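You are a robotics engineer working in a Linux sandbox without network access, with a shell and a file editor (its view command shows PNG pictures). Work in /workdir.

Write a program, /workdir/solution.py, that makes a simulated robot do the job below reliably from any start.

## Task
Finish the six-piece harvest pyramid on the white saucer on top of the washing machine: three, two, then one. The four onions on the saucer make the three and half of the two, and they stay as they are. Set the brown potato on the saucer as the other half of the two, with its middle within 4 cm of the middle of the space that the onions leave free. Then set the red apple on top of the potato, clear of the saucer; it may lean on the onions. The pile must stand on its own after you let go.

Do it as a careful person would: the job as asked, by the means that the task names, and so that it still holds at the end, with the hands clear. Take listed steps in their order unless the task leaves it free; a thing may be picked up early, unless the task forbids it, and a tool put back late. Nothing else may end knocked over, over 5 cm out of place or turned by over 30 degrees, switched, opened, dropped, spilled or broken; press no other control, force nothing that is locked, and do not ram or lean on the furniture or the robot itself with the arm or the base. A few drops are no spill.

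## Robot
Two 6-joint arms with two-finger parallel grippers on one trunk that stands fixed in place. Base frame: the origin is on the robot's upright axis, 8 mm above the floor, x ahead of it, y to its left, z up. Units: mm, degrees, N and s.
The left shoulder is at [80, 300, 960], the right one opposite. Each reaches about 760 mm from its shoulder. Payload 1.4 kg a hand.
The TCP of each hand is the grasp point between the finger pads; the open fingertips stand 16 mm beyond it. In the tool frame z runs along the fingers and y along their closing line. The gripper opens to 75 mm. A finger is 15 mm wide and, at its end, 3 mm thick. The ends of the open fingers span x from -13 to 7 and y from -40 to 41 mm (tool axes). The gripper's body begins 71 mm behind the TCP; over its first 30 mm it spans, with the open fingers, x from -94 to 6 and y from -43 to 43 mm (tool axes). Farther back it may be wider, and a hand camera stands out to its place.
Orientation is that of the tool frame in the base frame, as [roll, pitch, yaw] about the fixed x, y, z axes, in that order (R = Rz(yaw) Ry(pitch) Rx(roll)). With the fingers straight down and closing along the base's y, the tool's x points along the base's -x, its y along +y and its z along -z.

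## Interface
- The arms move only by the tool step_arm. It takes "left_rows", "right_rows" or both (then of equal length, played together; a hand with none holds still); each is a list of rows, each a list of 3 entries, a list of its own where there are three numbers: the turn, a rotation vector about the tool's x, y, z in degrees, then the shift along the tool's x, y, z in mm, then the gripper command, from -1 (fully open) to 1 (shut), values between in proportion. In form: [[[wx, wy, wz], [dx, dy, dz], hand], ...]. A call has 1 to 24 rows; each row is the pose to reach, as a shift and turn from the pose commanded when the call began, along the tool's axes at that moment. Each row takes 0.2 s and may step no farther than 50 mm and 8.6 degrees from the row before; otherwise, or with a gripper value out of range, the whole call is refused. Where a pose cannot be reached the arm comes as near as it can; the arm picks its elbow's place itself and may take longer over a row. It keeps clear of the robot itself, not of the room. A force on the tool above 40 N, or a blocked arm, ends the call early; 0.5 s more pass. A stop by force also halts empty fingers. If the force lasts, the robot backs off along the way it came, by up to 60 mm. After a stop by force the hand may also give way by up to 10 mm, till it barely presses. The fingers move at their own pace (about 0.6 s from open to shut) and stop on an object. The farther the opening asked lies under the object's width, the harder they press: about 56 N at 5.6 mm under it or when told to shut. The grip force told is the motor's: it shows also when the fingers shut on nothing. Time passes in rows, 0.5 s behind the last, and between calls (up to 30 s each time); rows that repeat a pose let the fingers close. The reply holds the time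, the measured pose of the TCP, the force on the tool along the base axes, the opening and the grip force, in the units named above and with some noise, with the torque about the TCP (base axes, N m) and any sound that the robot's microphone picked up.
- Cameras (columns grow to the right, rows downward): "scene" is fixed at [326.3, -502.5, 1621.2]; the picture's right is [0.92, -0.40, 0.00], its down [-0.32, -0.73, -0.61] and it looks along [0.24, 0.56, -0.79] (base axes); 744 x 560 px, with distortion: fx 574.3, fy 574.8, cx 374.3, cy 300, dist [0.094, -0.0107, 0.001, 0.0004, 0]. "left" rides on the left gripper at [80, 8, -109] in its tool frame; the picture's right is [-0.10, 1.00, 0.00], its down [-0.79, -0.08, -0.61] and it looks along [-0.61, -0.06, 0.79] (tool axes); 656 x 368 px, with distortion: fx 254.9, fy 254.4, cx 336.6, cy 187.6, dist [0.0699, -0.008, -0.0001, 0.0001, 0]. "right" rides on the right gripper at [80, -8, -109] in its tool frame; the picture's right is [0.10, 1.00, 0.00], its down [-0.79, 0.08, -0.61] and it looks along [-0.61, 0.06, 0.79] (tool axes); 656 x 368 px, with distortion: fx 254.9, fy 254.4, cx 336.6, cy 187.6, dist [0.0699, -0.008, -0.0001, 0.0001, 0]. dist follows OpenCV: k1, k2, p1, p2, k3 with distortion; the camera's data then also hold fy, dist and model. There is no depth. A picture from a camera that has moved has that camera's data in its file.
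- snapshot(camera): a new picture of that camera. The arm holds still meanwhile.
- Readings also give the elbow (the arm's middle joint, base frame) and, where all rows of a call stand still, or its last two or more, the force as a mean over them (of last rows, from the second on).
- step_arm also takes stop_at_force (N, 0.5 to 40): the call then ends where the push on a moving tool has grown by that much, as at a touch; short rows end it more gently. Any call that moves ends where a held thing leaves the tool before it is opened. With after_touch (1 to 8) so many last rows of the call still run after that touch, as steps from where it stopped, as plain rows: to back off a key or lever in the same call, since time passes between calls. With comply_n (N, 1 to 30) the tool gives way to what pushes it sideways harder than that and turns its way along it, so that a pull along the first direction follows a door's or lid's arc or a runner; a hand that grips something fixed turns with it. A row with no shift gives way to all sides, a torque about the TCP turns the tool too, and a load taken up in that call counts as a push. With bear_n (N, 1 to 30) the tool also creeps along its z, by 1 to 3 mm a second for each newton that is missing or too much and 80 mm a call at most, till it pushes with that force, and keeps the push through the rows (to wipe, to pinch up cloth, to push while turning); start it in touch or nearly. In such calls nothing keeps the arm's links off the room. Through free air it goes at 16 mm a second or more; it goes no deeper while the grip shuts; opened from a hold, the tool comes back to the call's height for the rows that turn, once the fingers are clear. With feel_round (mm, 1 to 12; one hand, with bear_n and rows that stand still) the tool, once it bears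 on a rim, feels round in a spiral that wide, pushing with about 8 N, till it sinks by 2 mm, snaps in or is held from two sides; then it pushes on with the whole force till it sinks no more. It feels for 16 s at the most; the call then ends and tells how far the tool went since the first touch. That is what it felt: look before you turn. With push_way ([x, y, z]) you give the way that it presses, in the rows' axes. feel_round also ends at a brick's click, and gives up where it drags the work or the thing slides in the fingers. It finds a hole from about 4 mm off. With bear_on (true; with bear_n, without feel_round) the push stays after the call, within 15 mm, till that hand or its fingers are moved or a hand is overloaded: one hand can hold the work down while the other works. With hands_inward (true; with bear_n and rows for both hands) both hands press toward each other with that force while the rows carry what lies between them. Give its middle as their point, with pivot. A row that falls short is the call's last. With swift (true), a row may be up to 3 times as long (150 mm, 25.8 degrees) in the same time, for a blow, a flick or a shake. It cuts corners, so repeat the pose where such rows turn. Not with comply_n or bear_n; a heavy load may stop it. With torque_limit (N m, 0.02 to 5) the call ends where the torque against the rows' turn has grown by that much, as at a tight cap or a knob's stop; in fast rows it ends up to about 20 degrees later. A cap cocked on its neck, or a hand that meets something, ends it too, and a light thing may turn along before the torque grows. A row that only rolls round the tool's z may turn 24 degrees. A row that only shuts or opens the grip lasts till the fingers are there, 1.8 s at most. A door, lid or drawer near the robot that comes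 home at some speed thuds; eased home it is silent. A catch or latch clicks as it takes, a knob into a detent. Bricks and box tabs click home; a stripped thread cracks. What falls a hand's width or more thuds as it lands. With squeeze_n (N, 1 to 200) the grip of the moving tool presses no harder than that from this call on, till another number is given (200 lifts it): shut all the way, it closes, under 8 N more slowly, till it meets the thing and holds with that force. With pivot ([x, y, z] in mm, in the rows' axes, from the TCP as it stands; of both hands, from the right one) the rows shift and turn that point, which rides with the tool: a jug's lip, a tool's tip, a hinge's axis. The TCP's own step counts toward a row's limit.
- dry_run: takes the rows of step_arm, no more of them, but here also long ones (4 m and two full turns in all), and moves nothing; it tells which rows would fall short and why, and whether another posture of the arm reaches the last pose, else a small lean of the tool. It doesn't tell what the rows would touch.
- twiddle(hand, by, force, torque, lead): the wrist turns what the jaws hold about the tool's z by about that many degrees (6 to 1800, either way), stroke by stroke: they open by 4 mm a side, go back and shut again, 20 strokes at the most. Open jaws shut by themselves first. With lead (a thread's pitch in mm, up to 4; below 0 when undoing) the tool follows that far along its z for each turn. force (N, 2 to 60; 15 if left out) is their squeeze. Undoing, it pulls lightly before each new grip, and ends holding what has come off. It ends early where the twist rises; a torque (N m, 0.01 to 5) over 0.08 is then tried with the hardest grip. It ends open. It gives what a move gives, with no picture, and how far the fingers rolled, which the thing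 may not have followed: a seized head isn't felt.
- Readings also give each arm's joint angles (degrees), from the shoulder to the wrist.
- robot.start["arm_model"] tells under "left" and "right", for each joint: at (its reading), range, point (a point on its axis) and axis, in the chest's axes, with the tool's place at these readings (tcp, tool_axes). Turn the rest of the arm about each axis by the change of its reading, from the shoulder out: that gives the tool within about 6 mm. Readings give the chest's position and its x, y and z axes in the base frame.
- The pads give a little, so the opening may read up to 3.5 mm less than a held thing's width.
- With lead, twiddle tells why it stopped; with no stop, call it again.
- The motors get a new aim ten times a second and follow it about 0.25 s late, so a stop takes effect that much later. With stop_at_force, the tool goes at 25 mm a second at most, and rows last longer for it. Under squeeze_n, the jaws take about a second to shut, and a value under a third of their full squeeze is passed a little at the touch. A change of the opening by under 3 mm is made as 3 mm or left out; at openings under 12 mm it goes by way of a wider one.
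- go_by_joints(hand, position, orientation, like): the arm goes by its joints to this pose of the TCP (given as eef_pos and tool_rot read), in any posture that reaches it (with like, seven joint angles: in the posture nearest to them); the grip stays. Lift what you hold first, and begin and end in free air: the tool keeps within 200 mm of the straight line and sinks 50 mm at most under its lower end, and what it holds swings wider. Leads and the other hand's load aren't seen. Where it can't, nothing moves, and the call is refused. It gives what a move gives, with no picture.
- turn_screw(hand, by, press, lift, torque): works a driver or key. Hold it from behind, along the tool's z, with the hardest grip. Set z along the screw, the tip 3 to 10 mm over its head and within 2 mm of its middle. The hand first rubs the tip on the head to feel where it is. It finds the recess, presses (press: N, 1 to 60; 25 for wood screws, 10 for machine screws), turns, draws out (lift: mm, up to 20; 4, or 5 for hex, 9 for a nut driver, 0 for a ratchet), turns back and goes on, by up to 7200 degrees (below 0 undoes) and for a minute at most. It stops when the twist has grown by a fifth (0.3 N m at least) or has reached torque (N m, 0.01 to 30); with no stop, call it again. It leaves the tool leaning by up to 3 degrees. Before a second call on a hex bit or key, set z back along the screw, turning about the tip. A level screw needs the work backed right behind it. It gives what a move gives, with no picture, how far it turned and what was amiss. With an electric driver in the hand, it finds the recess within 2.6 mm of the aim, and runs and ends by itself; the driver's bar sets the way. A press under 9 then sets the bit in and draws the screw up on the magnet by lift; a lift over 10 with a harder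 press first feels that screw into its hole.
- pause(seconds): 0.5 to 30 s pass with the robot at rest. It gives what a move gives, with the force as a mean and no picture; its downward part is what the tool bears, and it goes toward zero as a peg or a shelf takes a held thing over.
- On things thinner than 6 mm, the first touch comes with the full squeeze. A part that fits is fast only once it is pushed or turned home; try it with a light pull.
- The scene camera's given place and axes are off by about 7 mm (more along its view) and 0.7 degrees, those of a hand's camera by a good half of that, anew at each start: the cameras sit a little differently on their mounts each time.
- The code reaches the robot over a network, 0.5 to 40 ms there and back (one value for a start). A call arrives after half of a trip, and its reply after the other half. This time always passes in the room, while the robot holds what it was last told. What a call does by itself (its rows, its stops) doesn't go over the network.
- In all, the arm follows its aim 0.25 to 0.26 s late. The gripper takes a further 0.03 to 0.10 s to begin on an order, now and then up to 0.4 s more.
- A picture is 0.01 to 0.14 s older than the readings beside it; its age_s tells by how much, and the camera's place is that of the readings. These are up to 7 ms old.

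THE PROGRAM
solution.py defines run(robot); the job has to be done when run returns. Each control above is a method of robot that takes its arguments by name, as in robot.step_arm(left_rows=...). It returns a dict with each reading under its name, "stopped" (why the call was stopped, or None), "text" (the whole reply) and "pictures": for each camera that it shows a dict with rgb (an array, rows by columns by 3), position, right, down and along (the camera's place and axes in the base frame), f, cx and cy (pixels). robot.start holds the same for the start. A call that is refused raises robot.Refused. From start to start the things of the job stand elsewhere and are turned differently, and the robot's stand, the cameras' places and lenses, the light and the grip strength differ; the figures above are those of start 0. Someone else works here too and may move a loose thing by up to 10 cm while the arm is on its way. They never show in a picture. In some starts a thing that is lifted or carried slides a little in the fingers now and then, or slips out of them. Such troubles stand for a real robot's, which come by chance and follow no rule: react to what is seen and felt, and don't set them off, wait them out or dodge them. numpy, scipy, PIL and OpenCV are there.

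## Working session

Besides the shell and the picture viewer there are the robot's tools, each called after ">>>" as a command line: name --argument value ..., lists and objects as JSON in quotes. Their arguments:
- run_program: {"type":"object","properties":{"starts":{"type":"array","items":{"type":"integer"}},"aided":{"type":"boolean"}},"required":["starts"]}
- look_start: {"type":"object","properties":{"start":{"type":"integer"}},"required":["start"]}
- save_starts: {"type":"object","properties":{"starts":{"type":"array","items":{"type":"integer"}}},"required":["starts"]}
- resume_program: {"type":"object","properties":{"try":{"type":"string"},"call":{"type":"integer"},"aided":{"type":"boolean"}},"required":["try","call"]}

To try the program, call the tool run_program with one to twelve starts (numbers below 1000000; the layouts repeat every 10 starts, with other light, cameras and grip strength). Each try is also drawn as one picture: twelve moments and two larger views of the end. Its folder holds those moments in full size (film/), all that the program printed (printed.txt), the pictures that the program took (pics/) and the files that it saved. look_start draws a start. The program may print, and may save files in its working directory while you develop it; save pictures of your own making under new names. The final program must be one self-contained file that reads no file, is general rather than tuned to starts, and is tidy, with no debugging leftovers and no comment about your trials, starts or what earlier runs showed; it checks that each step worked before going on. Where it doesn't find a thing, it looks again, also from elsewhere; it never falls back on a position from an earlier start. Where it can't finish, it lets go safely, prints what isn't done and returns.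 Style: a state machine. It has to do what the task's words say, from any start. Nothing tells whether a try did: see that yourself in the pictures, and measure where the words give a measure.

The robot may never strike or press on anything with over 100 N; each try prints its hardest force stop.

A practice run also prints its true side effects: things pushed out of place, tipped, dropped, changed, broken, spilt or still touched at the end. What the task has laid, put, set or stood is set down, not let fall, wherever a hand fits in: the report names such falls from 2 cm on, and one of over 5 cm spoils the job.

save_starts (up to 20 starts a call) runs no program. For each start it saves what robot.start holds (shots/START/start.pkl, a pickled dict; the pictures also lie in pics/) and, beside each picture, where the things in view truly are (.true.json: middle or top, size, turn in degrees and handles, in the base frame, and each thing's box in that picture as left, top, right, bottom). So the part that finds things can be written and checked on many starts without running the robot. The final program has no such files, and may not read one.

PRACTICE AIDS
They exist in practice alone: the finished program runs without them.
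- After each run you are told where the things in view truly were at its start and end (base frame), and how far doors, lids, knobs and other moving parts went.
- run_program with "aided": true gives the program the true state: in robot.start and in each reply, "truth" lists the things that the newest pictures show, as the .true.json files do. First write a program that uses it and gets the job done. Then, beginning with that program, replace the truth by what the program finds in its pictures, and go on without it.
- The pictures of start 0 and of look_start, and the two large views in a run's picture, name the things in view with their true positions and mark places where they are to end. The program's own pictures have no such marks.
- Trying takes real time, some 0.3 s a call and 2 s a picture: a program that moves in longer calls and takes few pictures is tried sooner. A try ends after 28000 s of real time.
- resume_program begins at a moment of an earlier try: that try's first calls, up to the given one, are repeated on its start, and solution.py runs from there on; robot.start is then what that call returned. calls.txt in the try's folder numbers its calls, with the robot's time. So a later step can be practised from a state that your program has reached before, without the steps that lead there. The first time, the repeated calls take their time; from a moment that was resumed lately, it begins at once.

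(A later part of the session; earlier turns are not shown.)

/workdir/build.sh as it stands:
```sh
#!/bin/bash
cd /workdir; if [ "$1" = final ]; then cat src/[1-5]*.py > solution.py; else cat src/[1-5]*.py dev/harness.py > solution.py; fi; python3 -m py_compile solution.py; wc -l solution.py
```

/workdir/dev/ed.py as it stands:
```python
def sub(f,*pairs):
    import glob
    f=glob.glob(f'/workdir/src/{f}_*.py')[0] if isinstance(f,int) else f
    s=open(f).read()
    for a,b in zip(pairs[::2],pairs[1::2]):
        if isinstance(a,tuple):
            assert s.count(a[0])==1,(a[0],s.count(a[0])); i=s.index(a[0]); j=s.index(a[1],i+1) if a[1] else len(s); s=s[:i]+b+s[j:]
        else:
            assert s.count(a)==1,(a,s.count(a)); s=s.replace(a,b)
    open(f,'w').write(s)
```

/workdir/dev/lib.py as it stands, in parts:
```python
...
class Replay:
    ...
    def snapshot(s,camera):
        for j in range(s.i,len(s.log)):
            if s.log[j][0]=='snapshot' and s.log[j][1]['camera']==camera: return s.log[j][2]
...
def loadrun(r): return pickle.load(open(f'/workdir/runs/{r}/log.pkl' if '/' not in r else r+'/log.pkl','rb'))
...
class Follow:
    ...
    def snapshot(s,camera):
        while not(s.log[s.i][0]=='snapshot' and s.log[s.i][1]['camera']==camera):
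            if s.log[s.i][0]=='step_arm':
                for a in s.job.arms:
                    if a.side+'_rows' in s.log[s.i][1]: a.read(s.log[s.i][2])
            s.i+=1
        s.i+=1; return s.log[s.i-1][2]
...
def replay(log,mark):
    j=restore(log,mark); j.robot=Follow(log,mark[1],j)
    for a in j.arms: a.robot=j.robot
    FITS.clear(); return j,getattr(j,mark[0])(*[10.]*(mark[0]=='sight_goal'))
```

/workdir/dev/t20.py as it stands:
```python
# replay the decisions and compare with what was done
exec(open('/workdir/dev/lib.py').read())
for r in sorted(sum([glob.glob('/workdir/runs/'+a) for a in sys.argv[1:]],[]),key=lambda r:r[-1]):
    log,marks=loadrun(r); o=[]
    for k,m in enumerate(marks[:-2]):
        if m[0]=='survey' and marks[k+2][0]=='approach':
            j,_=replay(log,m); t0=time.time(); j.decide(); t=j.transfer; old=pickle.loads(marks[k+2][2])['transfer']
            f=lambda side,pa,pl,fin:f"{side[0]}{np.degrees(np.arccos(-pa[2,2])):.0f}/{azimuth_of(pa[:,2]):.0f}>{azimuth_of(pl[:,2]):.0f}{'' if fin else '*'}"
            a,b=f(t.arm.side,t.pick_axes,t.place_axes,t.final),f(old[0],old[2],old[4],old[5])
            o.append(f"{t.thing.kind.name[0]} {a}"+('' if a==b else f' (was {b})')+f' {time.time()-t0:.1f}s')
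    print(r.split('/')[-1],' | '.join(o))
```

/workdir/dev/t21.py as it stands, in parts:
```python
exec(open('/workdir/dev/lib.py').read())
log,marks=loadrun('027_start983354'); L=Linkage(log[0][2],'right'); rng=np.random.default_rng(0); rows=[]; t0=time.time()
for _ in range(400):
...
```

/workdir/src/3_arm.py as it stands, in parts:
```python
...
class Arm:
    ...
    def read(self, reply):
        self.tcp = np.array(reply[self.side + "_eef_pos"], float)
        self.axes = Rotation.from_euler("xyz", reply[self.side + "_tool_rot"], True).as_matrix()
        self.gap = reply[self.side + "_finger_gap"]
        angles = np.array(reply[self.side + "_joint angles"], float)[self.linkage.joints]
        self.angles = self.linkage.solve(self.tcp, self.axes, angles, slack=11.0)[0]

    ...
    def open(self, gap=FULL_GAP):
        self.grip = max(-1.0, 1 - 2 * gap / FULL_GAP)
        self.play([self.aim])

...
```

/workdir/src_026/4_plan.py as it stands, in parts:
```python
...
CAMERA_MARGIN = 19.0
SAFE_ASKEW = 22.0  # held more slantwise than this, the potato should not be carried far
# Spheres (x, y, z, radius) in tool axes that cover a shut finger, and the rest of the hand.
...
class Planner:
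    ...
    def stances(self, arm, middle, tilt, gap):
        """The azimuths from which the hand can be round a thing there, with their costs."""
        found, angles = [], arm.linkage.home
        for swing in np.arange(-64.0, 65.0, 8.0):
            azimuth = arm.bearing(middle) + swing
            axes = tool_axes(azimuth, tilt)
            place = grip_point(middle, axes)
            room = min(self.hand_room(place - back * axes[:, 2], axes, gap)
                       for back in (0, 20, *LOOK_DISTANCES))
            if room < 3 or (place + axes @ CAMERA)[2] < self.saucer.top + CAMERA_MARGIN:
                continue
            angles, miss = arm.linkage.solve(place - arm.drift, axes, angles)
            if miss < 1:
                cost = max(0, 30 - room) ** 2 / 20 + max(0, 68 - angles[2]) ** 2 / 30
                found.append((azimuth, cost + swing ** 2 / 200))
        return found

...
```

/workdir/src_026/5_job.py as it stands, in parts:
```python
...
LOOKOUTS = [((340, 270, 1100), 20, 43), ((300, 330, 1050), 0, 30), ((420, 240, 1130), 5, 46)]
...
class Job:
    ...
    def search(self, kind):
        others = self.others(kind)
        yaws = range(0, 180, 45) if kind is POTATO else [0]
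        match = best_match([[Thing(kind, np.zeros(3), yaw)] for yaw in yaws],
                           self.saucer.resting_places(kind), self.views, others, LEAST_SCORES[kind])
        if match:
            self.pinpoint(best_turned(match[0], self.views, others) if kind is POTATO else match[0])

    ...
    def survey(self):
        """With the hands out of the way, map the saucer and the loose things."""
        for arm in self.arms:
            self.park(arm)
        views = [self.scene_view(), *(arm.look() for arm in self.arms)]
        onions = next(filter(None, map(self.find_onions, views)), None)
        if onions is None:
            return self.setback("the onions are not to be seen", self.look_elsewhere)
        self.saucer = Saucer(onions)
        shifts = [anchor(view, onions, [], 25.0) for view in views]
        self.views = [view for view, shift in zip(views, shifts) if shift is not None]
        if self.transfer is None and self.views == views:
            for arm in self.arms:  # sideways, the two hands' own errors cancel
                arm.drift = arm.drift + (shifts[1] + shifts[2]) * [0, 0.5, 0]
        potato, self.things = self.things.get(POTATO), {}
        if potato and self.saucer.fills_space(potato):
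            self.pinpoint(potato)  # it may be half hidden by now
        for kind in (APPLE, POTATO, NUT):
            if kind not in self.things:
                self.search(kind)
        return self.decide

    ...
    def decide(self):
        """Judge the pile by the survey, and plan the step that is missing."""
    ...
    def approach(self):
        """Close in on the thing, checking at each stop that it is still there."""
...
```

```bash
cd /workdir && python3 - <<'E'
import glob,re
for f in sorted(glob.glob('/workdir/runs/0[12]*/out.txt')):
    t=open(f).read(); s=f.split('/')[-2]
    m=re.search(r'plan right apple tilt (\d+).*\n.*approach.*\n(?:FAULT.*\n)?.*grasp drift (\[.*?\]) load (\[.*?\]) gap \S+ q3 (\d+)',t)
    if m and s[-1] in '04': print(s[:3],s[9:],m[1],m[3],'q3',m[4],end=' | ')
    if s[-1]=='8': print('\n',s,t[:50].split('\n')[0])
E
python3 - <<'E'
exec(open('/workdir/dev/ed.py').read())
sub(4,'''            if miss < 1:
                cost = max(0, 30 - room) ** 2 / 20 + max(0, 68 - angles[2]) ** 2 / 30
                found.append((azimuth, cost + swing ** 2 / 200))
''','''            if miss < REACH_DOUBT:
                cost = max(0, 30 - room) ** 2 / 20 + max(0, 68 - angles[2]) ** 2 / 30
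                found.append((azimuth, cost + swing ** 2 / 200 + 10 * miss))
''','''SAFE_ASKEW =''','''REACH_DOUBT = 25.0  # what seems this far out of reach may be within it, as the map may be off
SAFE_ASKEW =''')
sub(5,'''        onions = next(filter(None, map(self.find_onions, views)), None)
''','''        # The hands' cameras judge distance poorly, so they make the map only as a last resort.
        mappers = views[:1] if self.lookout < len(LOOKOUTS) else views
        onions = next(filter(None, map(self.find_onions, mappers)), None)
''')
E
python3 dev/t20.py '023*' '027*6' | sed -E 's/0[0-9]+_start//'; python3 - <<'E'
exec(open('/workdir/dev/lib.py').read())
log,marks=loadrun('027_start983354')
j,_=replay(log,[m for m in marks if m[0]=='survey'][1]); j.decide(); t=j.transfer; print(t.arm.side,t.goal,t.pick_axes[:,2])
E
```

```text
011 30 60 [2.2 0.8 4.2] q3 35 | 
 011_start38 [9 t8] survey 3 saucer [727.6  97.4 881.6] apple [
012 40 58 [-2.4  0.4  5. ] q3 28 | 012 44 60 [ 6.1 -0.7 -1.1] q3 24 | 
 012_start48 [9 t8] survey 3 saucer [731.3  89.3 878.2] potato 
013 50 60 [-0.9  0.1  0.3] q3 34 | 013 54 60 [ 5.1 -1.   2.5] q3 31 | 
 013_start58 [9 t9] survey 3 saucer [738.7 125.7 877. ] apple [
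015 50 60 [-7.3  0.6  1.1] q3 36 | 015 60 60 [-1.2  0.3  1.9] q3 35 | 
 015_start68 [9 t8] survey 3 saucer [651.2  53.1 883.1] apple [
018 64 60 [ 5.7 -0.9  3.2] q3 31 | 018 70 60 [1.9 0.2 6.2] q3 36 | 
 018_start78 [9 t8] survey 3 saucer [727.6 104.  877.3] apple [
019 100 60 [2.8 0.5 2.3] q3 35 | 019 104 60 [ 4.5 -0.7  2.7] q3 30 | 
 019_start108 [9 t8] survey 3 saucer [656.8  15.  881.1] apple [
020 80 60 [-4.6 -0.2  2.1] q3 34 | 021 94 60 [ 3.7 -1.   5.1] q3 33 | 
 023_start143208 [9 t8] survey 3 saucer [631.5  29.9 878.2] apple [
023 410694 60 [ 5.7 -1.   0.8] q3 26 | 023 731840 60 [0.9 0.9 4.6] q3 38 | 
 027_start89598 [9 t8] survey 2 saucer [671.7 136.  875.3] apple [
731840 p l46/-25>-27 3.2s | a r60/11>36* (was r60/11>33*) 6.1s | a l55/-32>-19 1.7s
208451 p l55/-9>-25 1.9s | a r51/15>32* 6.6s | a l60/-29>-18 2.1s
99172 p l55/-54>-20 2.1s | a r51/7>34 1.4s
564023 p l40/-38>-22 1.6s | a r40/15>42 0.9s
410694 p l46/37>-28 1.9s | a r60/14>29* 5.6s | a l46/-35>-19 1.6s
877315 p l46/-1>-28 2.2s | a r51/3>31 1.3s
35566 p l40/4>-36 2.0s | a r40/2>37 1.0s
501976 p l40/12>-36 2.1s | a r40/0>34 1.0s | a r40/0>34 0.9s
652987 p l55/29>-35* (was l55/29>-36) 3.4s | p l46/1>-36 2.0s | a r40/-10>23 0.7s
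143208 p l40/-2>-25 2.1s | a r58/10>35 1.3s
920439 p l40/51>-27 2.0s | a r46/23>41 0.8s
right [543.4 -24.6 883.2] [ 0.8  0.2 -0.5]
```

```bash
cd /workdir && ./build.sh
```

```text
1094 solution.py
```

>>> run_program --starts '[983354,89598]' --aided true

```text
start 983354: the program ran to its end; ended at 140 s after 122 calls; force stops 0; side effects: none; picture: runs/029_start983354/film.png
truly, at the start (base frame, mm): potato middle [631.0, 272.0, 873.0], turned 45.0 degrees; pot saucer middle [660.0, 74.0, 864.0], turned 6.0 degrees; apple middle [751.0, -129.0, 881.0], turned 103.0 degrees; washing machine power button middle [457.0, -209.0, 803.0], slid to -0.0 (shut 0.0, open 3.0); detergent drawer middle [471.0, 240.0, 768.0], slid to 0.0 (shut 0.0, open 140.0); washing machine start button middle [457.0, -209.0, 757.0], slid to -0.0 (shut 0.0, open 3.0); washing machine programme dial middle [418.0, 44.0, 778.0], turned to -0.0 degrees (shut 0.0, open 240.0); onion middle [672.0, 137.0, 905.0], turned 6.0 degrees; onion middle [630.0, 37.0, 905.0], turned 6.0 degrees; onion middle [682.0, 77.0, 905.0], turned 6.0 degrees; walnut middle [772.0, 252.0, 866.0], turned 6.0 degrees; onion middle [685.0, 16.0, 905.0], turned 6.0 degrees
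truly, at the end (base frame, mm): potato middle [607.0, 106.0, 901.0], turned -10.0 degrees; pot saucer middle [660.0, 74.0, 864.0], turned 6.0 degrees; apple middle [607.0, 107.0, 955.0], turned 118.0 degrees; washing machine power button middle [457.0, -209.0, 803.0], slid to -0.0 (shut 0.0, open 3.0); detergent drawer middle [471.0, 240.0, 768.0], slid to 0.0 (shut 0.0, open 140.0); washing machine start button middle [457.0, -209.0, 757.0], slid to -0.0 (shut 0.0, open 3.0); washing machine programme dial middle [418.0, 44.0, 778.0], turned to -0.0 degrees (shut 0.0, open 240.0); onion middle [672.0, 137.0, 905.0], turned 6.0 degrees; onion middle [630.0, 37.0, 905.0], turned 6.0 degrees; onion middle [682.0, 77.0, 905.0], turned 6.0 degrees
truly, parts that move: washing machine power button slides from 0 (shut) to 3 (open) mm: -0 at the start, -0 to -0 on the way, -0 at the end; detergent drawer slides from 0 (shut) to 140 (open) mm: 0 at the start, 0 to 0 on the way, 0 at the end; washing machine start button slides from 0 (shut) to 3 (open) mm: -0 at the start, -0 to -0 on the way, -0 at the end; washing machine programme dial turns from 0 (shut) to 240 (open) degrees: -0 at the start, -0 to -0 on the way, -0 at the end

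start 89598: the program ran to its end; ended at 149 s after 125 calls; force stops 0; side effects: none; picture: runs/029_start89598/film.png
truly, at the start (base frame, mm): potato middle [756.0, 345.0, 863.0], turned -10.0 degrees; pot saucer middle [736.0, 99.0, 854.0], turned 6.0 degrees; apple middle [729.0, -133.0, 871.0], turned 106.0 degrees; detergent drawer middle [436.0, 251.0, 758.0], slid to 0.0 (shut 0.0, open 140.0); washing machine power button middle [424.0, -198.0, 793.0], slid to -0.0 (shut 0.0, open 3.0); washing machine start button middle [424.0, -198.0, 747.0], slid to -0.0 (shut 0.0, open 3.0); washing machine programme dial middle [384.0, 55.0, 768.0], turned to -0.0 degrees (shut 0.0, open 240.0); onion middle [748.0, 162.0, 895.0], turned 6.0 degrees; onion middle [706.0, 62.0, 895.0], turned 6.0 degrees; onion middle [758.0, 102.0, 895.0], turned 6.0 degrees; onion middle [761.0, 41.0, 895.0], turned 6.0 degrees
truly, at the end (base frame, mm): potato middle [685.0, 134.0, 891.0], turned -37.0 degrees; pot saucer middle [736.0, 99.0, 854.0], turned 6.0 degrees; apple middle [685.0, 132.0, 945.0], turned 138.0 degrees; washing machine power button middle [424.0, -198.0, 793.0], slid to -0.0 (shut 0.0, open 3.0); detergent drawer middle [436.0, 251.0, 758.0], slid to 0.0 (shut 0.0, open 140.0); washing machine start button middle [424.0, -198.0, 747.0], slid to -0.0 (shut 0.0, open 3.0); washing machine programme dial middle [384.0, 55.0, 768.0], turned to -0.0 degrees (shut 0.0, open 240.0)
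truly, parts that move: detergent drawer slides from 0 (shut) to 140 (open) mm: 0 at the start, 0 to 0 on the way, 0 at the end; washing machine power button slides from 0 (shut) to 3 (open) mm: -0 at the start, -0 to -0 on the way, -0 at the end; washing machine start button slides from 0 (shut) to 3 (open) mm: -0 at the start, -0 to -0 on the way, -0 at the end; washing machine programme dial turns from 0 (shut) to 240 (open) degrees: -0 at the start, -0 to -0 on the way, -0 at the end; washer water tap turns from 0 (shut) to 90 (open) degrees: 90 at the start, 90 to 90 on the way, 90 at the end; washing machine drum turns from 0 (shut) to 360 (open) degrees: 0 at the start, 0 to 0 on the way, 0 at the end
```

```bash
cd /workdir && for f in runs/028_*/out.txt; do echo $f; grep -E "Setback|Not done|stands|Trace|plan|grasp" $f | sed -E 's/TRUE.*//; s/ +/ /g' | cut -c1-120 | head -12; done; cp -r src src_028; ./build.sh final
```

```text
runs/028_*/out.txt
1038 solution.pygrep: runs/028_*/out.txt: No such file or directory
```

```bash
cd /workdir && for f in runs/029_*/out.txt; do echo $f; grep -E "Setback|Not done|stands|Trace|grasp" $f | sed -E 's/TRUE.*//; s/ +/ /g' | cut -c1-120 | head -12; done; grep -c harness solution.py
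```

```text
runs/029_start89598/out.txt
Setback: the onions are not to be seen
[23 t29] grasp drift [-10.2 3.4 8.2] load [ 0.4 -0.1 6.6] gap 51.6 q3 36 
[61 t80] grasp drift [-16.4 10.4 -4.4] load [ 1.3 -0. 6. ] gap 66.7 q3 51 
[95 t118] grasp drift [-7.4 9.2 11.8] load [1.2 0.3 4.8] gap 63.2 q3 95 
The pyramid stands, and the hands are clear.
runs/029_start983354/out.txt
[18 t24] grasp drift [14.4 6.4 -2.8] load [3.3 0.4 5.6] gap 51.2 q3 72 
[60 t76] grasp drift [ 5. 20. 16.8] load [ 5.8 -1.7 2.4] gap 63.1 q3 27 
[92 t112] grasp drift [21.5 16.5 -1.3] load [-3.6 -0.7 5.1] gap 67.0 q3 77 
The pyramid stands, and the hands are clear.
0
```

>>> run_program --starts '[812340,157801,69422,730983,245614,908275,371136,582497,126758,694319,458874,27930]'

```text
start 812340: the program ran to its end; ended at 135 s after 118 calls; force stops 0; side effects: none; picture: runs/030_start812340/film.png
truly, at the start (base frame, mm): potato middle [518.0, 221.0, 881.0], turned -22.0 degrees; pot saucer middle [688.0, 53.0, 872.0], turned 1.0 degrees; apple middle [758.0, -180.0, 889.0], turned 121.0 degrees; washing machine power button middle [367.0, -215.0, 811.0], slid to -0.0 (shut 0.0, open 3.0); detergent drawer middle [418.0, 231.0, 775.0], slid to 0.0 (shut 0.0, open 140.0); washing machine start button middle [367.0, -215.0, 765.0], slid to -0.0 (shut 0.0, open 3.0); washing machine programme dial middle [349.0, 39.0, 786.0], turned to -0.0 degrees (shut 0.0, open 240.0); onion middle [704.0, 114.0, 913.0], turned 1.0 degrees; onion middle [655.0, 18.0, 913.0], turned 1.0 degrees; onion middle [710.0, 54.0, 913.0], turned 1.0 degrees; walnut middle [814.0, 221.0, 873.0], turned 1.0 degrees; onion middle [707.0, -8.0, 913.0], turned 1.0 degrees
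truly, at the end (base frame, mm): potato middle [636.0, 90.0, 909.0], turned -40.0 degrees; pot saucer middle [688.0, 53.0, 872.0], turned 1.0 degrees; apple middle [636.0, 88.0, 963.0], turned 156.0 degrees; washing machine power button middle [367.0, -215.0, 811.0], slid to -0.0 (shut 0.0, open 3.0); detergent drawer middle [418.0, 231.0, 775.0], slid to 0.0 (shut 0.0, open 140.0); washing machine start button middle [367.0, -215.0, 765.0], slid to -0.0 (shut 0.0, open 3.0); washing machine programme dial middle [349.0, 39.0, 786.0], turned to -0.0 degrees (shut 0.0, open 240.0); onion middle [704.0, 114.0, 913.0], turned 1.0 degrees; onion middle [655.0, 18.0, 913.0], turned 1.0 degrees
truly, parts that move: washing machine power button slides from 0 (shut) to 3 (open) mm: -0 at the start, -0 to -0 on the way, -0 at the end; detergent drawer slides from 0 (shut) to 140 (open) mm: 0 at the start, 0 to 0 on the way, 0 at the end; washing machine start button slides from 0 (shut) to 3 (open) mm: -0 at the start, -0 to -0 on the way, -0 at the end; washing machine programme dial turns from 0 (shut) to 240 (open) degrees: -0 at the start, -0 to -0 on the way, -0 at the end; washer water tap turns from 0 (shut) to 90 (open) degrees: 90 at the start, 90 to 90 on the way, 90 at the end
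The pyramid stands, and the hands are clear.

start 157801: the program ran to its end; ended at 137 s after 120 calls; force stops 0; side effects: none; picture: runs/030_start157801/film.png
truly, at the start (base frame, mm): potato middle [586.0, 294.0, 881.0], turned -26.0 degrees; pot saucer middle [729.0, 70.0, 872.0], turned 5.0 degrees; apple middle [667.0, -155.0, 889.0], turned -34.0 degrees; detergent drawer middle [492.0, 236.0, 775.0], slid to 0.0 (shut 0.0, open 140.0); washing machine programme dial middle [435.0, 41.0, 786.0], turned to -0.0 degrees (shut 0.0, open 240.0); onion middle [742.0, 133.0, 913.0], turned 5.0 degrees; onion middle [698.0, 34.0, 913.0], turned 5.0 degrees; onion middle [751.0, 72.0, 913.0], turned 5.0 degrees
truly, at the end (base frame, mm): potato middle [674.0, 101.0, 909.0], turned -34.0 degrees; pot saucer middle [729.0, 70.0, 872.0], turned 5.0 degrees; apple middle [675.0, 99.0, 963.0], turned -3.0 degrees; washing machine power button middle [468.0, -213.0, 811.0], slid to -0.0 (shut 0.0, open 3.0); detergent drawer middle [492.0, 236.0, 775.0], slid to 0.0 (shut 0.0, open 140.0); washing machine start button middle [468.0, -213.0, 765.0], slid to -0.0 (shut 0.0, open 3.0); washing machine programme dial middle [435.0, 41.0, 786.0], turned to -0.0 degrees (shut 0.0, open 240.0)
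truly, parts that move: detergent drawer slides from 0 (shut) to 140 (open) mm: 0 at the start, 0 to 0 on the way, 0 at the end; washing machine programme dial turns from 0 (shut) to 240 (open) degrees: -0 at the start, -0 to -0 on the way, -0 at the end; washing machine power button slides from 0 (shut) to 3 (open) mm: -0 at the start, -0 to -0 on the way, -0 at the end; washing machine start button slides from 0 (shut) to 3 (open) mm: -0 at the start, -0 to -0 on the way, -0 at the end
The pyramid stands, and the hands are clear.

start 69422: the program ran to its end; ended at 94 s after 82 calls; force stops 0; side effects: none; picture: runs/030_start69422/film.png
truly, at the start (base frame, mm): potato middle [654.0, 238.0, 871.0], turned -75.0 degrees; pot saucer middle [615.0, -2.0, 862.0], turned 6.0 degrees; apple middle [694.0, -234.0, 879.0], turned 1.0 degrees; detergent drawer middle [306.0, 150.0, 766.0], slid to 0.0 (shut 0.0, open 140.0); onion middle [584.0, -40.0, 903.0], turned 6.0 degrees; onion middle [626.0, 60.0, 903.0], turned 6.0 degrees; onion middle [639.0, -61.0, 903.0], turned 6.0 degrees; walnut middle [726.0, 176.0, 864.0], turned 6.0 degrees; onion middle [636.0, 0.0, 903.0], turned 6.0 degrees
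truly, at the end (base frame, mm): potato middle [564.0, 32.0, 899.0], turned -41.0 degrees; pot saucer middle [615.0, -2.0, 862.0], turned 6.0 degrees; apple middle [561.0, 32.0, 953.0], turned 26.0 degrees; detergent drawer middle [306.0, 150.0, 766.0], slid to 0.0 (shut 0.0, open 140.0); onion middle [584.0, -40.0, 903.0], turned 6.0 degrees; onion middle [626.0, 60.0, 903.0], turned 6.0 degrees; onion middle [639.0, -61.0, 903.0], turned 6.0 degrees; onion middle [636.0, 0.0, 903.0], turned 6.0 degrees
truly, parts that move: detergent drawer slides from 0 (shut) to 140 (open) mm: 0 at the start, 0 to 0 on the way, 0 at the end; washing machine programme dial turns from 0 (shut) to 240 (open) degrees: -0 at the start, -0 to -0 on the way, -0 at the end; washer water tap turns from 0 (shut) to 90 (open) degrees: 90 at the start, 90 to 90 on the way, 90 at the end
The pyramid stands, and the hands are clear.

start 730983: the program ran to its end; ended at 89 s after 85 calls; force stops 0; side effects: none; picture: runs/030_start730983/film.png
truly, at the start (base frame, mm): potato middle [513.0, 184.0, 877.0], turned -48.0 degrees; pot saucer middle [527.0, 32.0, 868.0], turned 3.0 degrees; apple middle [542.0, -165.0, 885.0], turned 4.0 degrees; washing machine power button middle [401.0, -236.0, 807.0], slid to -0.0 (shut 0.0, open 3.0); washing machine start button middle [401.0, -236.0, 761.0], slid to -0.0 (shut 0.0, open 3.0); detergent drawer middle [438.0, 212.0, 772.0], slid to 0.0 (shut 0.0, open 140.0); onion middle [542.0, 94.0, 909.0], turned 3.0 degrees; walnut middle [648.0, 204.0, 870.0], turned 3.0 degrees; washing machine programme dial middle [375.0, 18.0, 782.0], turned to -0.0 degrees (shut 0.0, open 240.0); onion middle [549.0, 33.0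, 909.0], turned 3.0 degrees; onion middle [549.0, -28.0, 909.0], turned 3.0 degrees; onion middle [495.0, -4.0, 909.0], turned 3.0 degrees
truly, at the end (base frame, mm): potato middle [475.0, 68.0, 905.0], turned -22.0 degrees; pot saucer middle [527.0, 32.0, 868.0], turned 3.0 degrees; apple middle [474.0, 67.0, 959.0], turned 20.0 degrees; washing machine power button middle [401.0, -236.0, 807.0], slid to -0.0 (shut 0.0, open 3.0); onion middle [542.0, 94.0, 909.0], turned 3.0 degrees; washing machine start button middle [401.0, -236.0, 761.0], slid to -0.0 (shut 0.0, open 3.0); detergent drawer middle [438.0, 212.0, 772.0], slid to 0.0 (shut 0.0, open 140.0); onion middle [495.0, -4.0, 909.0], turned 3.0 degrees; onion middle [549.0, -28.0, 909.0], turned 3.0 degrees; onion middle [549.0, 33.0, 909.0], turned 3.0 degrees; walnut middle [648.0, 204.0, 870.0], turned 3.0 degrees; washing machine programme dial middle [375.0, 18.0, 782.0], turned to -0.0 degrees (shut 0.0, open 240.0)
truly, parts that move: washing machine power button slides from 0 (shut) to 3 (open) mm: -0 at the start, -0 to -0 on the way, -0 at the end; washing machine start button slides from 0 (shut) to 3 (open) mm: -0 at the start, -0 to -0 on the way, -0 at the end; detergent drawer slides from 0 (shut) to 140 (open) mm: 0 at the start, 0 to 0 on the way, 0 at the end; washing machine programme dial turns from 0 (shut) to 240 (open) degrees: -0 at the start, -0 to -0 on the way, -0 at the end
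The pyramid stands, and the hands are clear.

start 245614: the program ran to its end; ended at 144 s after 125 calls; force stops 0; side effects: none; picture: runs/030_start245614/film.png
truly, at the start (base frame, mm): potato middle [631.0, 272.0, 875.0], turned 45.0 degrees; pot saucer middle [660.0, 74.0, 866.0], turned 6.0 degrees; apple middle [751.0, -129.0, 883.0], turned 103.0 degrees; detergent drawer middle [471.0, 240.0, 770.0], slid to 0.0 (shut 0.0, open 140.0); washing machine start button middle [457.0, -209.0, 759.0], slid to -0.0 (shut 0.0, open 3.0); washing machine programme dial middle [418.0, 44.0, 780.0], turned to -0.0 degrees (shut 0.0, open 240.0); onion middle [672.0, 137.0, 907.0], turned 6.0 degrees; onion middle [630.0, 37.0, 907.0], turned 6.0 degrees; onion middle [682.0, 77.0, 907.0], turned 6.0 degrees; walnut middle [772.0, 252.0, 868.0], turned 6.0 degrees; onion middle [685.0, 16.0, 907.0], turned 6.0 degrees
truly, at the end (base frame, mm): potato middle [606.0, 106.0, 903.0], turned -11.0 degrees; pot saucer middle [660.0, 74.0, 866.0], turned 6.0 degrees; apple middle [605.0, 104.0, 957.0], turned 132.0 degrees; washing machine power button middle [457.0, -209.0, 805.0], slid to -0.0 (shut 0.0, open 3.0); detergent drawer middle [471.0, 240.0, 770.0], slid to 0.0 (shut 0.0, open 140.0); washing machine start button middle [457.0, -209.0, 759.0], slid to -0.0 (shut 0.0, open 3.0); washing machine programme dial middle [418.0, 44.0, 780.0], turned to -0.0 degrees (shut 0.0, open 240.0); onion middle [672.0, 137.0, 907.0], turned 6.0 degrees; onion middle [630.0, 37.0, 907.0], turned 6.0 degrees; onion middle [682.0, 77.0, 907.0], turned 6.0 degrees
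truly, parts that move: detergent drawer slides from 0 (shut) to 140 (open) mm: 0 at the start, 0 to 0 on the way, 0 at the end; washing machine start button slides from 0 (shut) to 3 (open) mm: -0 at the start, -0 to -0 on the way, -0 at the end; washing machine programme dial turns from 0 (shut) to 240 (open) degrees: -0 at the start, -0 to -0 on the way, -0 at the end; washing machine power button slides from 0 (shut) to 3 (open) mm: -0 at the start, -0 to -0 on the way, -0 at the end
The pyramid stands, and the hands are clear.

start 908275: the program ran to its end; ended at 126 s after 110 calls; force stops 0; side effects: apple on the floor; picture: runs/030_start908275/film.png
truly, at the start (base frame, mm): potato middle [651.0, 202.0, 880.0], turned 179.0 degrees; pot saucer middle [655.0, -25.0, 871.0], turned 2.0 degrees; apple middle [631.0, -276.0, 888.0], turned 29.0 degrees; washing machine power button middle [421.0, -291.0, 810.0], slid to -0.0 (shut 0.0, open 3.0); washing machine start button middle [421.0, -291.0, 764.0], slid to -0.0 (shut 0.0, open 3.0); detergent drawer middle [471.0, 155.0, 775.0], slid to 0.0 (shut 0.0, open 140.0); washing machine programme dial middle [402.0, -37.0, 785.0], turned to -0.0 degrees (shut 0.0, open 240.0); onion middle [622.0, -60.0, 912.0], turned 2.0 degrees; onion middle [674.0, -85.0, 912.0], turned 2.0 degrees; onion middle [671.0, 36.0, 912.0], turned 2.0 degrees; onion middle [677.0, -24.0, 912.0], turned 2.0 degrees; walnut middle [780.0, 143.0, 873.0], turned 2.0 degrees
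truly, at the end (base frame, mm): potato middle [599.0, 10.0, 908.0], turned 156.0 degrees; pot saucer middle [655.0, -25.0, 871.0], turned 2.0 degrees; detergent drawer middle [471.0, 155.0, 775.0], slid to 0.0 (shut 0.0, open 140.0); washing machine programme dial middle [402.0, -37.0, 785.0], turned to -0.0 degrees (shut 0.0, open 240.0); onion middle [622.0, -59.0, 912.0], turned 1.0 degrees; onion middle [674.0, -84.0, 912.0], turned 1.0 degrees
truly, parts that move: washing machine power button slides from 0 (shut) to 3 (open) mm: -0 at the start, -0 to -0 on the way, -0 at the end; washing machine start button slides from 0 (shut) to 3 (open) mm: -0 at the start, -0 to -0 on the way, -0 at the end; detergent drawer slides from 0 (shut) to 140 (open) mm: 0 at the start, 0 to 0 on the way, 0 at the end; washing machine programme dial turns from 0 (shut) to 240 (open) degrees: -0 at the start, -0 to -0 on the way, -0 at the end
Setback: the apple is not to be seen
Setback: the apple is not to be seen
Setback: the apple is not to be seen
Setback: the apple is not to be seen
Setback: the apple is not to be seen
Setback: the apple is not to be seen
Not done: the apple is not on the potato. Last trouble: the apple is not to be seen.

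start 371136: the program ran to its end; ended at 98 s after 94 calls; force stops 0; side effects: none; picture: runs/030_start371136/film.png
truly, at the start (base frame, mm): potato middle [585.0, 197.0, 878.0], turned 12.0 degrees; pot saucer middle [522.0, -33.0, 869.0], turned -5.0 degrees; apple middle [417.0, -284.0, 886.0], turned 127.0 degrees; washing machine power button middle [358.0, -279.0, 808.0], slid to -0.0 (shut 0.0, open 3.0); washing machine start button middle [358.0, -279.0, 762.0], slid to -0.0 (shut 0.0, open 3.0); detergent drawer middle [461.0, 158.0, 773.0], slid to 0.0 (shut 0.0, open 140.0); onion middle [484.0, -64.0, 910.0], turned -5.0 degrees; washing machine programme dial middle [370.0, -24.0, 783.0], turned to -0.0 degrees (shut 0.0, open 240.0); onion middle [534.0, -96.0, 910.0], turned -5.0 degrees; onion middle [545.0, 26.0, 910.0], turned -5.0 degrees; walnut middle [666.0, 119.0, 870.0], turned -5.0 degrees; onion middle [543.0, -35.0, 910.0], turned -5.0 degrees
truly, at the end (base frame, mm): potato middle [477.0, 9.0, 906.0], turned -28.0 degrees; pot saucer middle [522.0, -33.0, 869.0], turned -6.0 degrees; apple middle [473.0, 7.0, 960.0], turned 161.0 degrees; washing machine power button middle [358.0, -279.0, 808.0], slid to -0.0 (shut 0.0, open 3.0); onion middle [485.0, -64.0, 910.0], turned -6.0 degrees; onion middle [534.0, -96.0, 910.0], turned -6.0 degrees; washing machine start button middle [358.0, -279.0, 762.0], slid to -0.0 (shut 0.0, open 3.0); onion middle [544.0, -35.0, 910.0], turned -6.0 degrees; detergent drawer middle [461.0, 158.0, 773.0], slid to 0.0 (shut 0.0, open 140.0); onion middle [545.0, 26.0, 910.0], turned -6.0 degrees; walnut middle [666.0, 119.0, 870.0], turned -5.0 degrees
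truly, parts that move: washing machine power button slides from 0 (shut) to 3 (open) mm: -0 at the start, -0 to -0 on the way, -0 at the end; washing machine start button slides from 0 (shut) to 3 (open) mm: -0 at the start, -0 to -0 on the way, -0 at the end; detergent drawer slides from 0 (shut) to 140 (open) mm: 0 at the start, 0 to 0 on the way, 0 at the end; washing machine programme dial turns from 0 (shut) to 240 (open) degrees: -0 at the start, -0 to -0 on the way, -0 at the end
The pyramid stands, and the hands are clear.

start 582497: the program ran to its end; ended at 133 s after 118 calls; force stops 0; side effects: none; picture: runs/030_start582497/film.png
truly, at the start (base frame, mm): potato middle [641.0, 107.0, 881.0], turned -118.0 degrees; pot saucer middle [546.0, -164.0, 872.0], turned -6.0 degrees; apple middle [642.0, -326.0, 889.0], turned 163.0 degrees; washing machine power button middle [348.0, -305.0, 811.0], slid to -0.0 (shut 0.0, open 3.0); washing machine start button middle [348.0, -305.0, 765.0], slid to -0.0 (shut 0.0, open 3.0); onion middle [508.0, -195.0, 913.0], turned -6.0 degrees; onion middle [557.0, -227.0, 913.0], turned -6.0 degrees; detergent drawer middle [455.0, 131.0, 776.0], slid to 0.0 (shut 0.0, open 140.0); onion middle [568.0, -167.0, 913.0], turned -6.0 degrees; onion middle [570.0, -106.0, 913.0], turned -6.0 degrees; washing machine programme dial middle [363.0, -50.0, 786.0], turned to -0.0 degrees (shut 0.0, open 240.0); walnut middle [692.0, -13.0, 874.0], turned -6.0 degrees
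truly, at the end (base frame, mm): potato middle [498.0, -119.0, 910.0], turned -58.0 degrees; pot saucer middle [546.0, -164.0, 872.0], turned -6.0 degrees; apple middle [497.0, -119.0, 965.0], turned -173.0 degrees; onion middle [508.0, -195.0, 913.0], turned -6.0 degrees; washing machine power button middle [348.0, -305.0, 811.0], slid to -0.0 (shut 0.0, open 3.0); onion middle [557.0, -227.0, 913.0], turned -6.0 degrees; onion middle [568.0, -167.0, 913.0], turned -6.0 degrees; washing machine start button middle [348.0, -305.0, 765.0], slid to -0.0 (shut 0.0, open 3.0); onion middle [570.0, -106.0, 913.0], turned -6.0 degrees; detergent drawer middle [455.0, 131.0, 776.0], slid to 0.0 (shut 0.0, open 140.0); washing machine programme dial middle [363.0, -50.0, 786.0], turned to -0.0 degrees (shut 0.0, open 240.0)
truly, parts that move: washing machine power button slides from 0 (shut) to 3 (open) mm: -0 at the start, -0 to -0 on the way, -0 at the end; washing machine start button slides from 0 (shut) to 3 (open) mm: -0 at the start, -0 to -0 on the way, -0 at the end; detergent drawer slides from 0 (shut) to 140 (open) mm: 0 at the start, 0 to 0 on the way, 0 at the end; washing machine programme dial turns from 0 (shut) to 240 (open) degrees: -0 at the start, -0 to -0 on the way, -0 at the end
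The pyramid stands, and the hands are clear.

start 126758: the program ran to its end; ended at 147 s after 126 calls; force stops 0; side effects: none; picture: runs/030_start126758/film.png
truly, at the start (base frame, mm): potato middle [756.0, 345.0, 867.0], turned -10.0 degrees; pot saucer middle [736.0, 99.0, 858.0], turned 6.0 degrees; apple middle [729.0, -133.0, 875.0], turned 106.0 degrees; washing machine power button middle [424.0, -198.0, 797.0], slid to -0.0 (shut 0.0, open 3.0); detergent drawer middle [436.0, 251.0, 762.0], slid to 0.0 (shut 0.0, open 140.0); washing machine start button middle [424.0, -198.0, 751.0], slid to -0.0 (shut 0.0, open 3.0); washing machine programme dial middle [384.0, 55.0, 772.0], turned to -0.0 degrees (shut 0.0, open 240.0); onion middle [748.0, 162.0, 899.0], turned 6.0 degrees; onion middle [706.0, 62.0, 899.0], turned 6.0 degrees; onion middle [758.0, 102.0, 899.0], turned 6.0 degrees; onion middle [761.0, 41.0, 899.0], turned 6.0 degrees
truly, at the end (base frame, mm): potato middle [683.0, 133.0, 895.0], turned -27.0 degrees; pot saucer middle [737.0, 99.0, 858.0], turned 6.0 degrees; apple middle [681.0, 131.0, 949.0], turned 137.0 degrees; washing machine power button middle [424.0, -198.0, 797.0], slid to -0.0 (shut 0.0, open 3.0); detergent drawer middle [436.0, 251.0, 762.0], slid to 0.0 (shut 0.0, open 140.0); washing machine start button middle [424.0, -198.0, 751.0], slid to -0.0 (shut 0.0, open 3.0); washing machine programme dial middle [384.0, 55.0, 772.0], turned to -0.0 degrees (shut 0.0, open 240.0)
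truly, parts that move: washing machine power button slides from 0 (shut) to 3 (open) mm: -0 at the start, -0 to -0 on the way, -0 at the end; detergent drawer slides from 0 (shut) to 140 (open) mm: 0 at the start, 0 to 0 on the way, 0 at the end; washing machine start button slides from 0 (shut) to 3 (open) mm: -0 at the start, -0 to -0 on the way, -0 at the end; washing machine programme dial turns from 0 (shut) to 240 (open) degrees: -0 at the start, -0 to -0 on the way, -0 at the end; washer water tap turns from 0 (shut) to 90 (open) degrees: 90 at the start, 90 to 90 on the way, 90 at the end
The pyramid stands, and the hands are clear.

start 694319: the program ran to its end; ended at 102 s after 93 calls; force stops 0; side effects: none; picture: runs/030_start694319/film.png
truly, at the start (base frame, mm): potato middle [453.0, 215.0, 867.0], turned -114.0 degrees; pot saucer middle [550.0, 43.0, 858.0], turned 1.0 degrees; apple middle [495.0, -128.0, 875.0], turned 157.0 degrees; washing machine power button middle [376.0, -307.0, 797.0], slid to -0.0 (shut 0.0, open 3.0); washing machine start button middle [376.0, -307.0, 751.0], slid to -0.0 (shut 0.0, open 3.0); detergent drawer middle [428.0, 139.0, 762.0], slid to 0.0 (shut 0.0, open 140.0); onion middle [567.0, 104.0, 899.0], turned 1.0 degrees; washing machine programme dial middle [359.0, -52.0, 772.0], turned to -0.0 degrees (shut 0.0, open 240.0); walnut middle [676.0, 211.0, 860.0], turned 1.0 degrees; onion middle [572.0, 44.0, 899.0], turned 1.0 degrees; onion middle [517.0, 8.0, 899.0], turned 1.0 degrees; onion middle [570.0, -17.0, 899.0], turned 1.0 degrees
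truly, at the end (base frame, mm): potato middle [493.0, 80.0, 895.0], turned 168.0 degrees; pot saucer middle [550.0, 43.0, 858.0], turned 1.0 degrees; apple middle [496.0, 82.0, 949.0], turned 171.0 degrees; washing machine power button middle [376.0, -307.0, 797.0], slid to -0.0 (shut 0.0, open 3.0); onion middle [567.0, 104.0, 899.0], turned 1.0 degrees; washing machine start button middle [376.0, -307.0, 751.0], slid to -0.0 (shut 0.0, open 3.0); detergent drawer middle [428.0, 139.0, 762.0], slid to 0.0 (shut 0.0, open 140.0); onion middle [517.0, 8.0, 899.0], turned 1.0 degrees; onion middle [572.0, 44.0, 899.0], turned 1.0 degrees; onion middle [569.0, -18.0, 899.0], turned 1.0 degrees; walnut middle [676.0, 211.0, 860.0], turned 1.0 degrees
truly, parts that move: washing machine power button slides from 0 (shut) to 3 (open) mm: -0 at the start, -0 to -0 on the way, -0 at the end; washing machine start button slides from 0 (shut) to 3 (open) mm: -0 at the start, -0 to -0 on the way, -0 at the end; detergent drawer slides from 0 (shut) to 140 (open) mm: 0 at the start, 0 to 0 on the way, 0 at the end; washing machine programme dial turns from 0 (shut) to 240 (open) degrees: -0 at the start, -0 to -0 on the way, -0 at the end
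The pyramid stands, and the hands are clear.

start 458874: the program ran to its end; ended at 139 s after 121 calls; force stops 0; side effects: none; picture: runs/030_start458874/film.png
truly, at the start (base frame, mm): potato middle [631.0, 272.0, 867.0], turned 45.0 degrees; pot saucer middle [660.0, 74.0, 858.0], turned 6.0 degrees; apple middle [751.0, -129.0, 875.0], turned 103.0 degrees; washing machine power button middle [457.0, -209.0, 797.0], slid to -0.0 (shut 0.0, open 3.0); detergent drawer middle [471.0, 240.0, 762.0], slid to 0.0 (shut 0.0, open 140.0); washing machine start button middle [457.0, -209.0, 751.0], slid to -0.0 (shut 0.0, open 3.0); washing machine programme dial middle [418.0, 44.0, 772.0], turned to -0.0 degrees (shut 0.0, open 240.0); onion middle [672.0, 137.0, 899.0], turned 6.0 degrees; onion middle [630.0, 37.0, 899.0], turned 6.0 degrees; onion middle [682.0, 77.0, 899.0], turned 6.0 degrees; walnut middle [772.0, 252.0, 860.0], turned 6.0 degrees; onion middle [685.0, 16.0, 899.0], turned 6.0 degrees
truly, at the end (base frame, mm): potato middle [608.0, 109.0, 895.0], turned -17.0 degrees; pot saucer middle [660.0, 74.0, 858.0], turned 6.0 degrees; apple middle [608.0, 108.0, 949.0], turned 124.0 degrees; washing machine power button middle [457.0, -209.0, 797.0], slid to -0.0 (shut 0.0, open 3.0); detergent drawer middle [471.0, 240.0, 762.0], slid to 0.0 (shut 0.0, open 140.0); washing machine start button middle [457.0, -209.0, 751.0], slid to -0.0 (shut 0.0, open 3.0); washing machine programme dial middle [418.0, 44.0, 772.0], turned to -0.0 degrees (shut 0.0, open 240.0); onion middle [672.0, 137.0, 899.0], turned 6.0 degrees; onion middle [630.0, 37.0, 899.0], turned 6.0 degrees; onion middle [682.0, 77.0, 899.0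], turned 6.0 degrees
truly, parts that move: washing machine power button slides from 0 (shut) to 3 (open) mm: -0 at the start, -0 to -0 on the way, -0 at the end; detergent drawer slides from 0 (shut) to 140 (open) mm: 0 at the start, 0 to 0 on the way, 0 at the end; washing machine start button slides from 0 (shut) to 3 (open) mm: -0 at the start, -0 to -0 on the way, -0 at the end; washing machine programme dial turns from 0 (shut) to 240 (open) degrees: -0 at the start, -0 to -0 on the way, -0 at the end
The pyramid stands, and the hands are clear.

start 27930: the program ran to its end; ended at 133 s after 117 calls; force stops 0; side effects: none; picture: runs/030_start27930/film.png
truly, at the start (base frame, mm): potato middle [518.0, 221.0, 875.0], turned -22.0 degrees; pot saucer middle [688.0, 53.0, 866.0], turned 1.0 degrees; apple middle [758.0, -180.0, 883.0], turned 121.0 degrees; washing machine power button middle [367.0, -215.0, 805.0], slid to -0.0 (shut 0.0, open 3.0); detergent drawer middle [418.0, 231.0, 769.0], slid to 0.0 (shut 0.0, open 140.0); washing machine start button middle [367.0, -215.0, 759.0], slid to -0.0 (shut 0.0, open 3.0); washing machine programme dial middle [349.0, 39.0, 780.0], turned to -0.0 degrees (shut 0.0, open 240.0); onion middle [704.0, 114.0, 907.0], turned 1.0 degrees; onion middle [655.0, 18.0, 907.0], turned 1.0 degrees; onion middle [710.0, 54.0, 907.0], turned 1.0 degrees; walnut middle [814.0, 221.0, 867.0], turned 1.0 degrees; onion middle [707.0, -8.0, 907.0], turned 1.0 degrees
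truly, at the end (base frame, mm): potato middle [632.0, 91.0, 903.0], turned -28.0 degrees; pot saucer middle [688.0, 53.0, 866.0], turned 1.0 degrees; apple middle [634.0, 88.0, 957.0], turned 159.0 degrees; washing machine power button middle [367.0, -215.0, 805.0], slid to -0.0 (shut 0.0, open 3.0); detergent drawer middle [418.0, 231.0, 769.0], slid to 0.0 (shut 0.0, open 140.0); washing machine start button middle [367.0, -215.0, 759.0], slid to -0.0 (shut 0.0, open 3.0); onion middle [704.0, 114.0, 907.0], turned 1.0 degrees; onion middle [655.0, 18.0, 907.0], turned 1.0 degrees
truly, parts that move: washing machine power button slides from 0 (shut) to 3 (open) mm: -0 at the start, -0 to -0 on the way, -0 at the end; detergent drawer slides from 0 (shut) to 140 (open) mm: 0 at the start, 0 to 0 on the way, 0 at the end; washing machine start button slides from 0 (shut) to 3 (open) mm: -0 at the start, -0 to -0 on the way, -0 at the end; washing machine programme dial turns from 0 (shut) to 240 (open) degrees: -0 at the start, -0 to -0 on the way, -0 at the end; washer water tap turns from 0 (shut) to 90 (open) degrees: 90 at the start, 90 to 90 on the way, 90 at the end
The pyramid stands, and the hands are clear.
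```

```bash
cd /workdir && cp solution.py solution_final_b.py; d=runs/030_start908275; sed -n 55,90p $d/calls.txt | awk '{printf "%s:%s:%s ",$1,$2,substr($4,1,4)}'; echo; ls $d/pics/*.png | xargs -n1 basename | tr '\n' ' '; ls $d/film | tr '\n' ' '; cat $d/pics/$(ls $d/pics | grep right.json | sed -n 9p) | tr -d ' \n'
```

```text
55:66.3:step 56:66.4:snap 57:67.8:step 58:71.8:step 59:71.8:snap 60:74.2:step 61:75.0:step 62:75.0:snap 63:75.1:snap 64:77.0:step 65:77.0:snap 66:77.1:snap 67:79.3:step 68:80.1:step 69:80.8:step 70:81.6:step 71:82.3:step 72:83.1:step 73:83.8:step 74:83.8:snap 75:83.9:snap 76:85.4:step 77:87.5:step 78:88.3:step 79:90.8:step 80:94.6:step 81:94.6:snap 82:94.7:snap 83:94.9:snap 84:98.0:step 85:99.7:step 86:99.7:snap 87:99.8:snap 88:100.0:snap 89:103.5:step 90:105.7:step 
000_left.png 000_right.png 000_scene.png 002_left.png 004_right.png 008_scene.png 009_left.png 010_right.png 014_left.png 016_left.png 021_left.png 024_left.png 028_left.png 029_right.png 031_left.png 032_right.png 044_left.png 051_scene.png 052_left.png 053_right.png 057_right.png 059_right.png 065_right.png 069_right.png 072_right.png 073_left.png 076_right.png 077_left.png 086_right.png 087_left.png 095_scene.png 096_left.png 097_right.png 101_scene.png 102_left.png 103_right.png 107_scene.png 108_left.png 109_right.png 112_scene.png 113_left.png 114_right.png 117_scene.png 118_left.png 119_right.png 122_scene.png 123_left.png 124_right.png 00_0s.png 01_8s.png 02_31s.png 03_42s.png 04_53s.png 05_65s.png 06_82s.png 07_95s.png 08_100s.png 09_106s.png 10_116s.png 11_126s.png {"position":[489.2,-289.5,901.5],"right":[-0.078,0.9937,-0.0804],"down":[-0.0411,0.0775,0.9961],"along":[0.9961,0.0811,0.0349],"f":254.9,"cx":336.6,"cy":187.6,"fy":254.4,"dist":[0.0699,-0.008,-0.0001,0.0001,0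],"model":"radial","age_s":0.018}
```

```bash
cd /workdir && python3 - <<'E'
import cv2,numpy as np
d='runs/030_start908275/pics/'
def im(n): 
    a=cv2.imread(d+n+'.png')[::-1,::-1]; return cv2.convertScaleAbs(a[68:,128:528],alpha=1.3)
cv2.imwrite('pics/a.png',np.vstack([np.hstack([im(n) for n in r]) for r in (('072_right','076_right','086_right'),('073_left','077_left','087_left'))]))
E
```

```text
(no output)
```

View /workdir/pics/a.png

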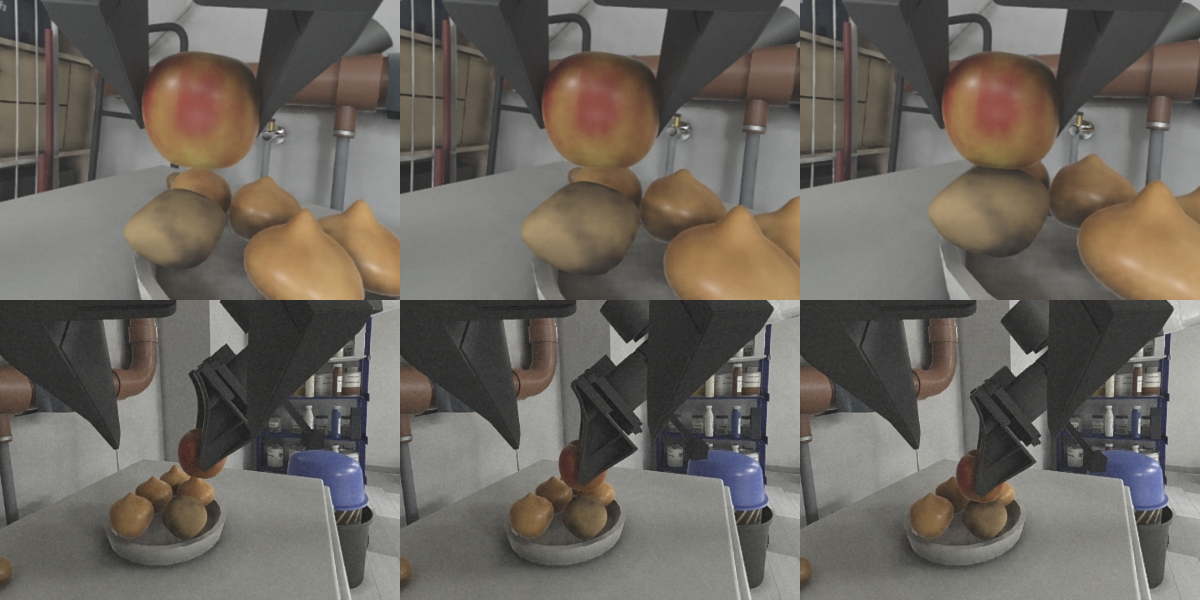

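```bash
cd /workdir && cat > dev/probe.py <<'E'
def show(r, tag):
    T = {t['name']: t for t in r.get('truth') or []}
    print(tag, r.get('t'), *[(n[0], T[n]['centre'], T[n]['yaw'], T[n]['tilt']) for n in ('potato', 'apple') if n in T],
          r.get('right_eef_pos'), r.get('right_tool_rot'), r.get('right_finger_gap'), r.get('right_contact_force'))
def run(robot):
    show(robot.start, 'start')
    show(robot.snapshot(camera='left'), 'snap'); robot.snapshot(camera='right')
    for _ in range(2): show(robot.pause(seconds=1.0), 'pause')
E
cp dev/probe.py solution.py
```

```text
(no output)
```

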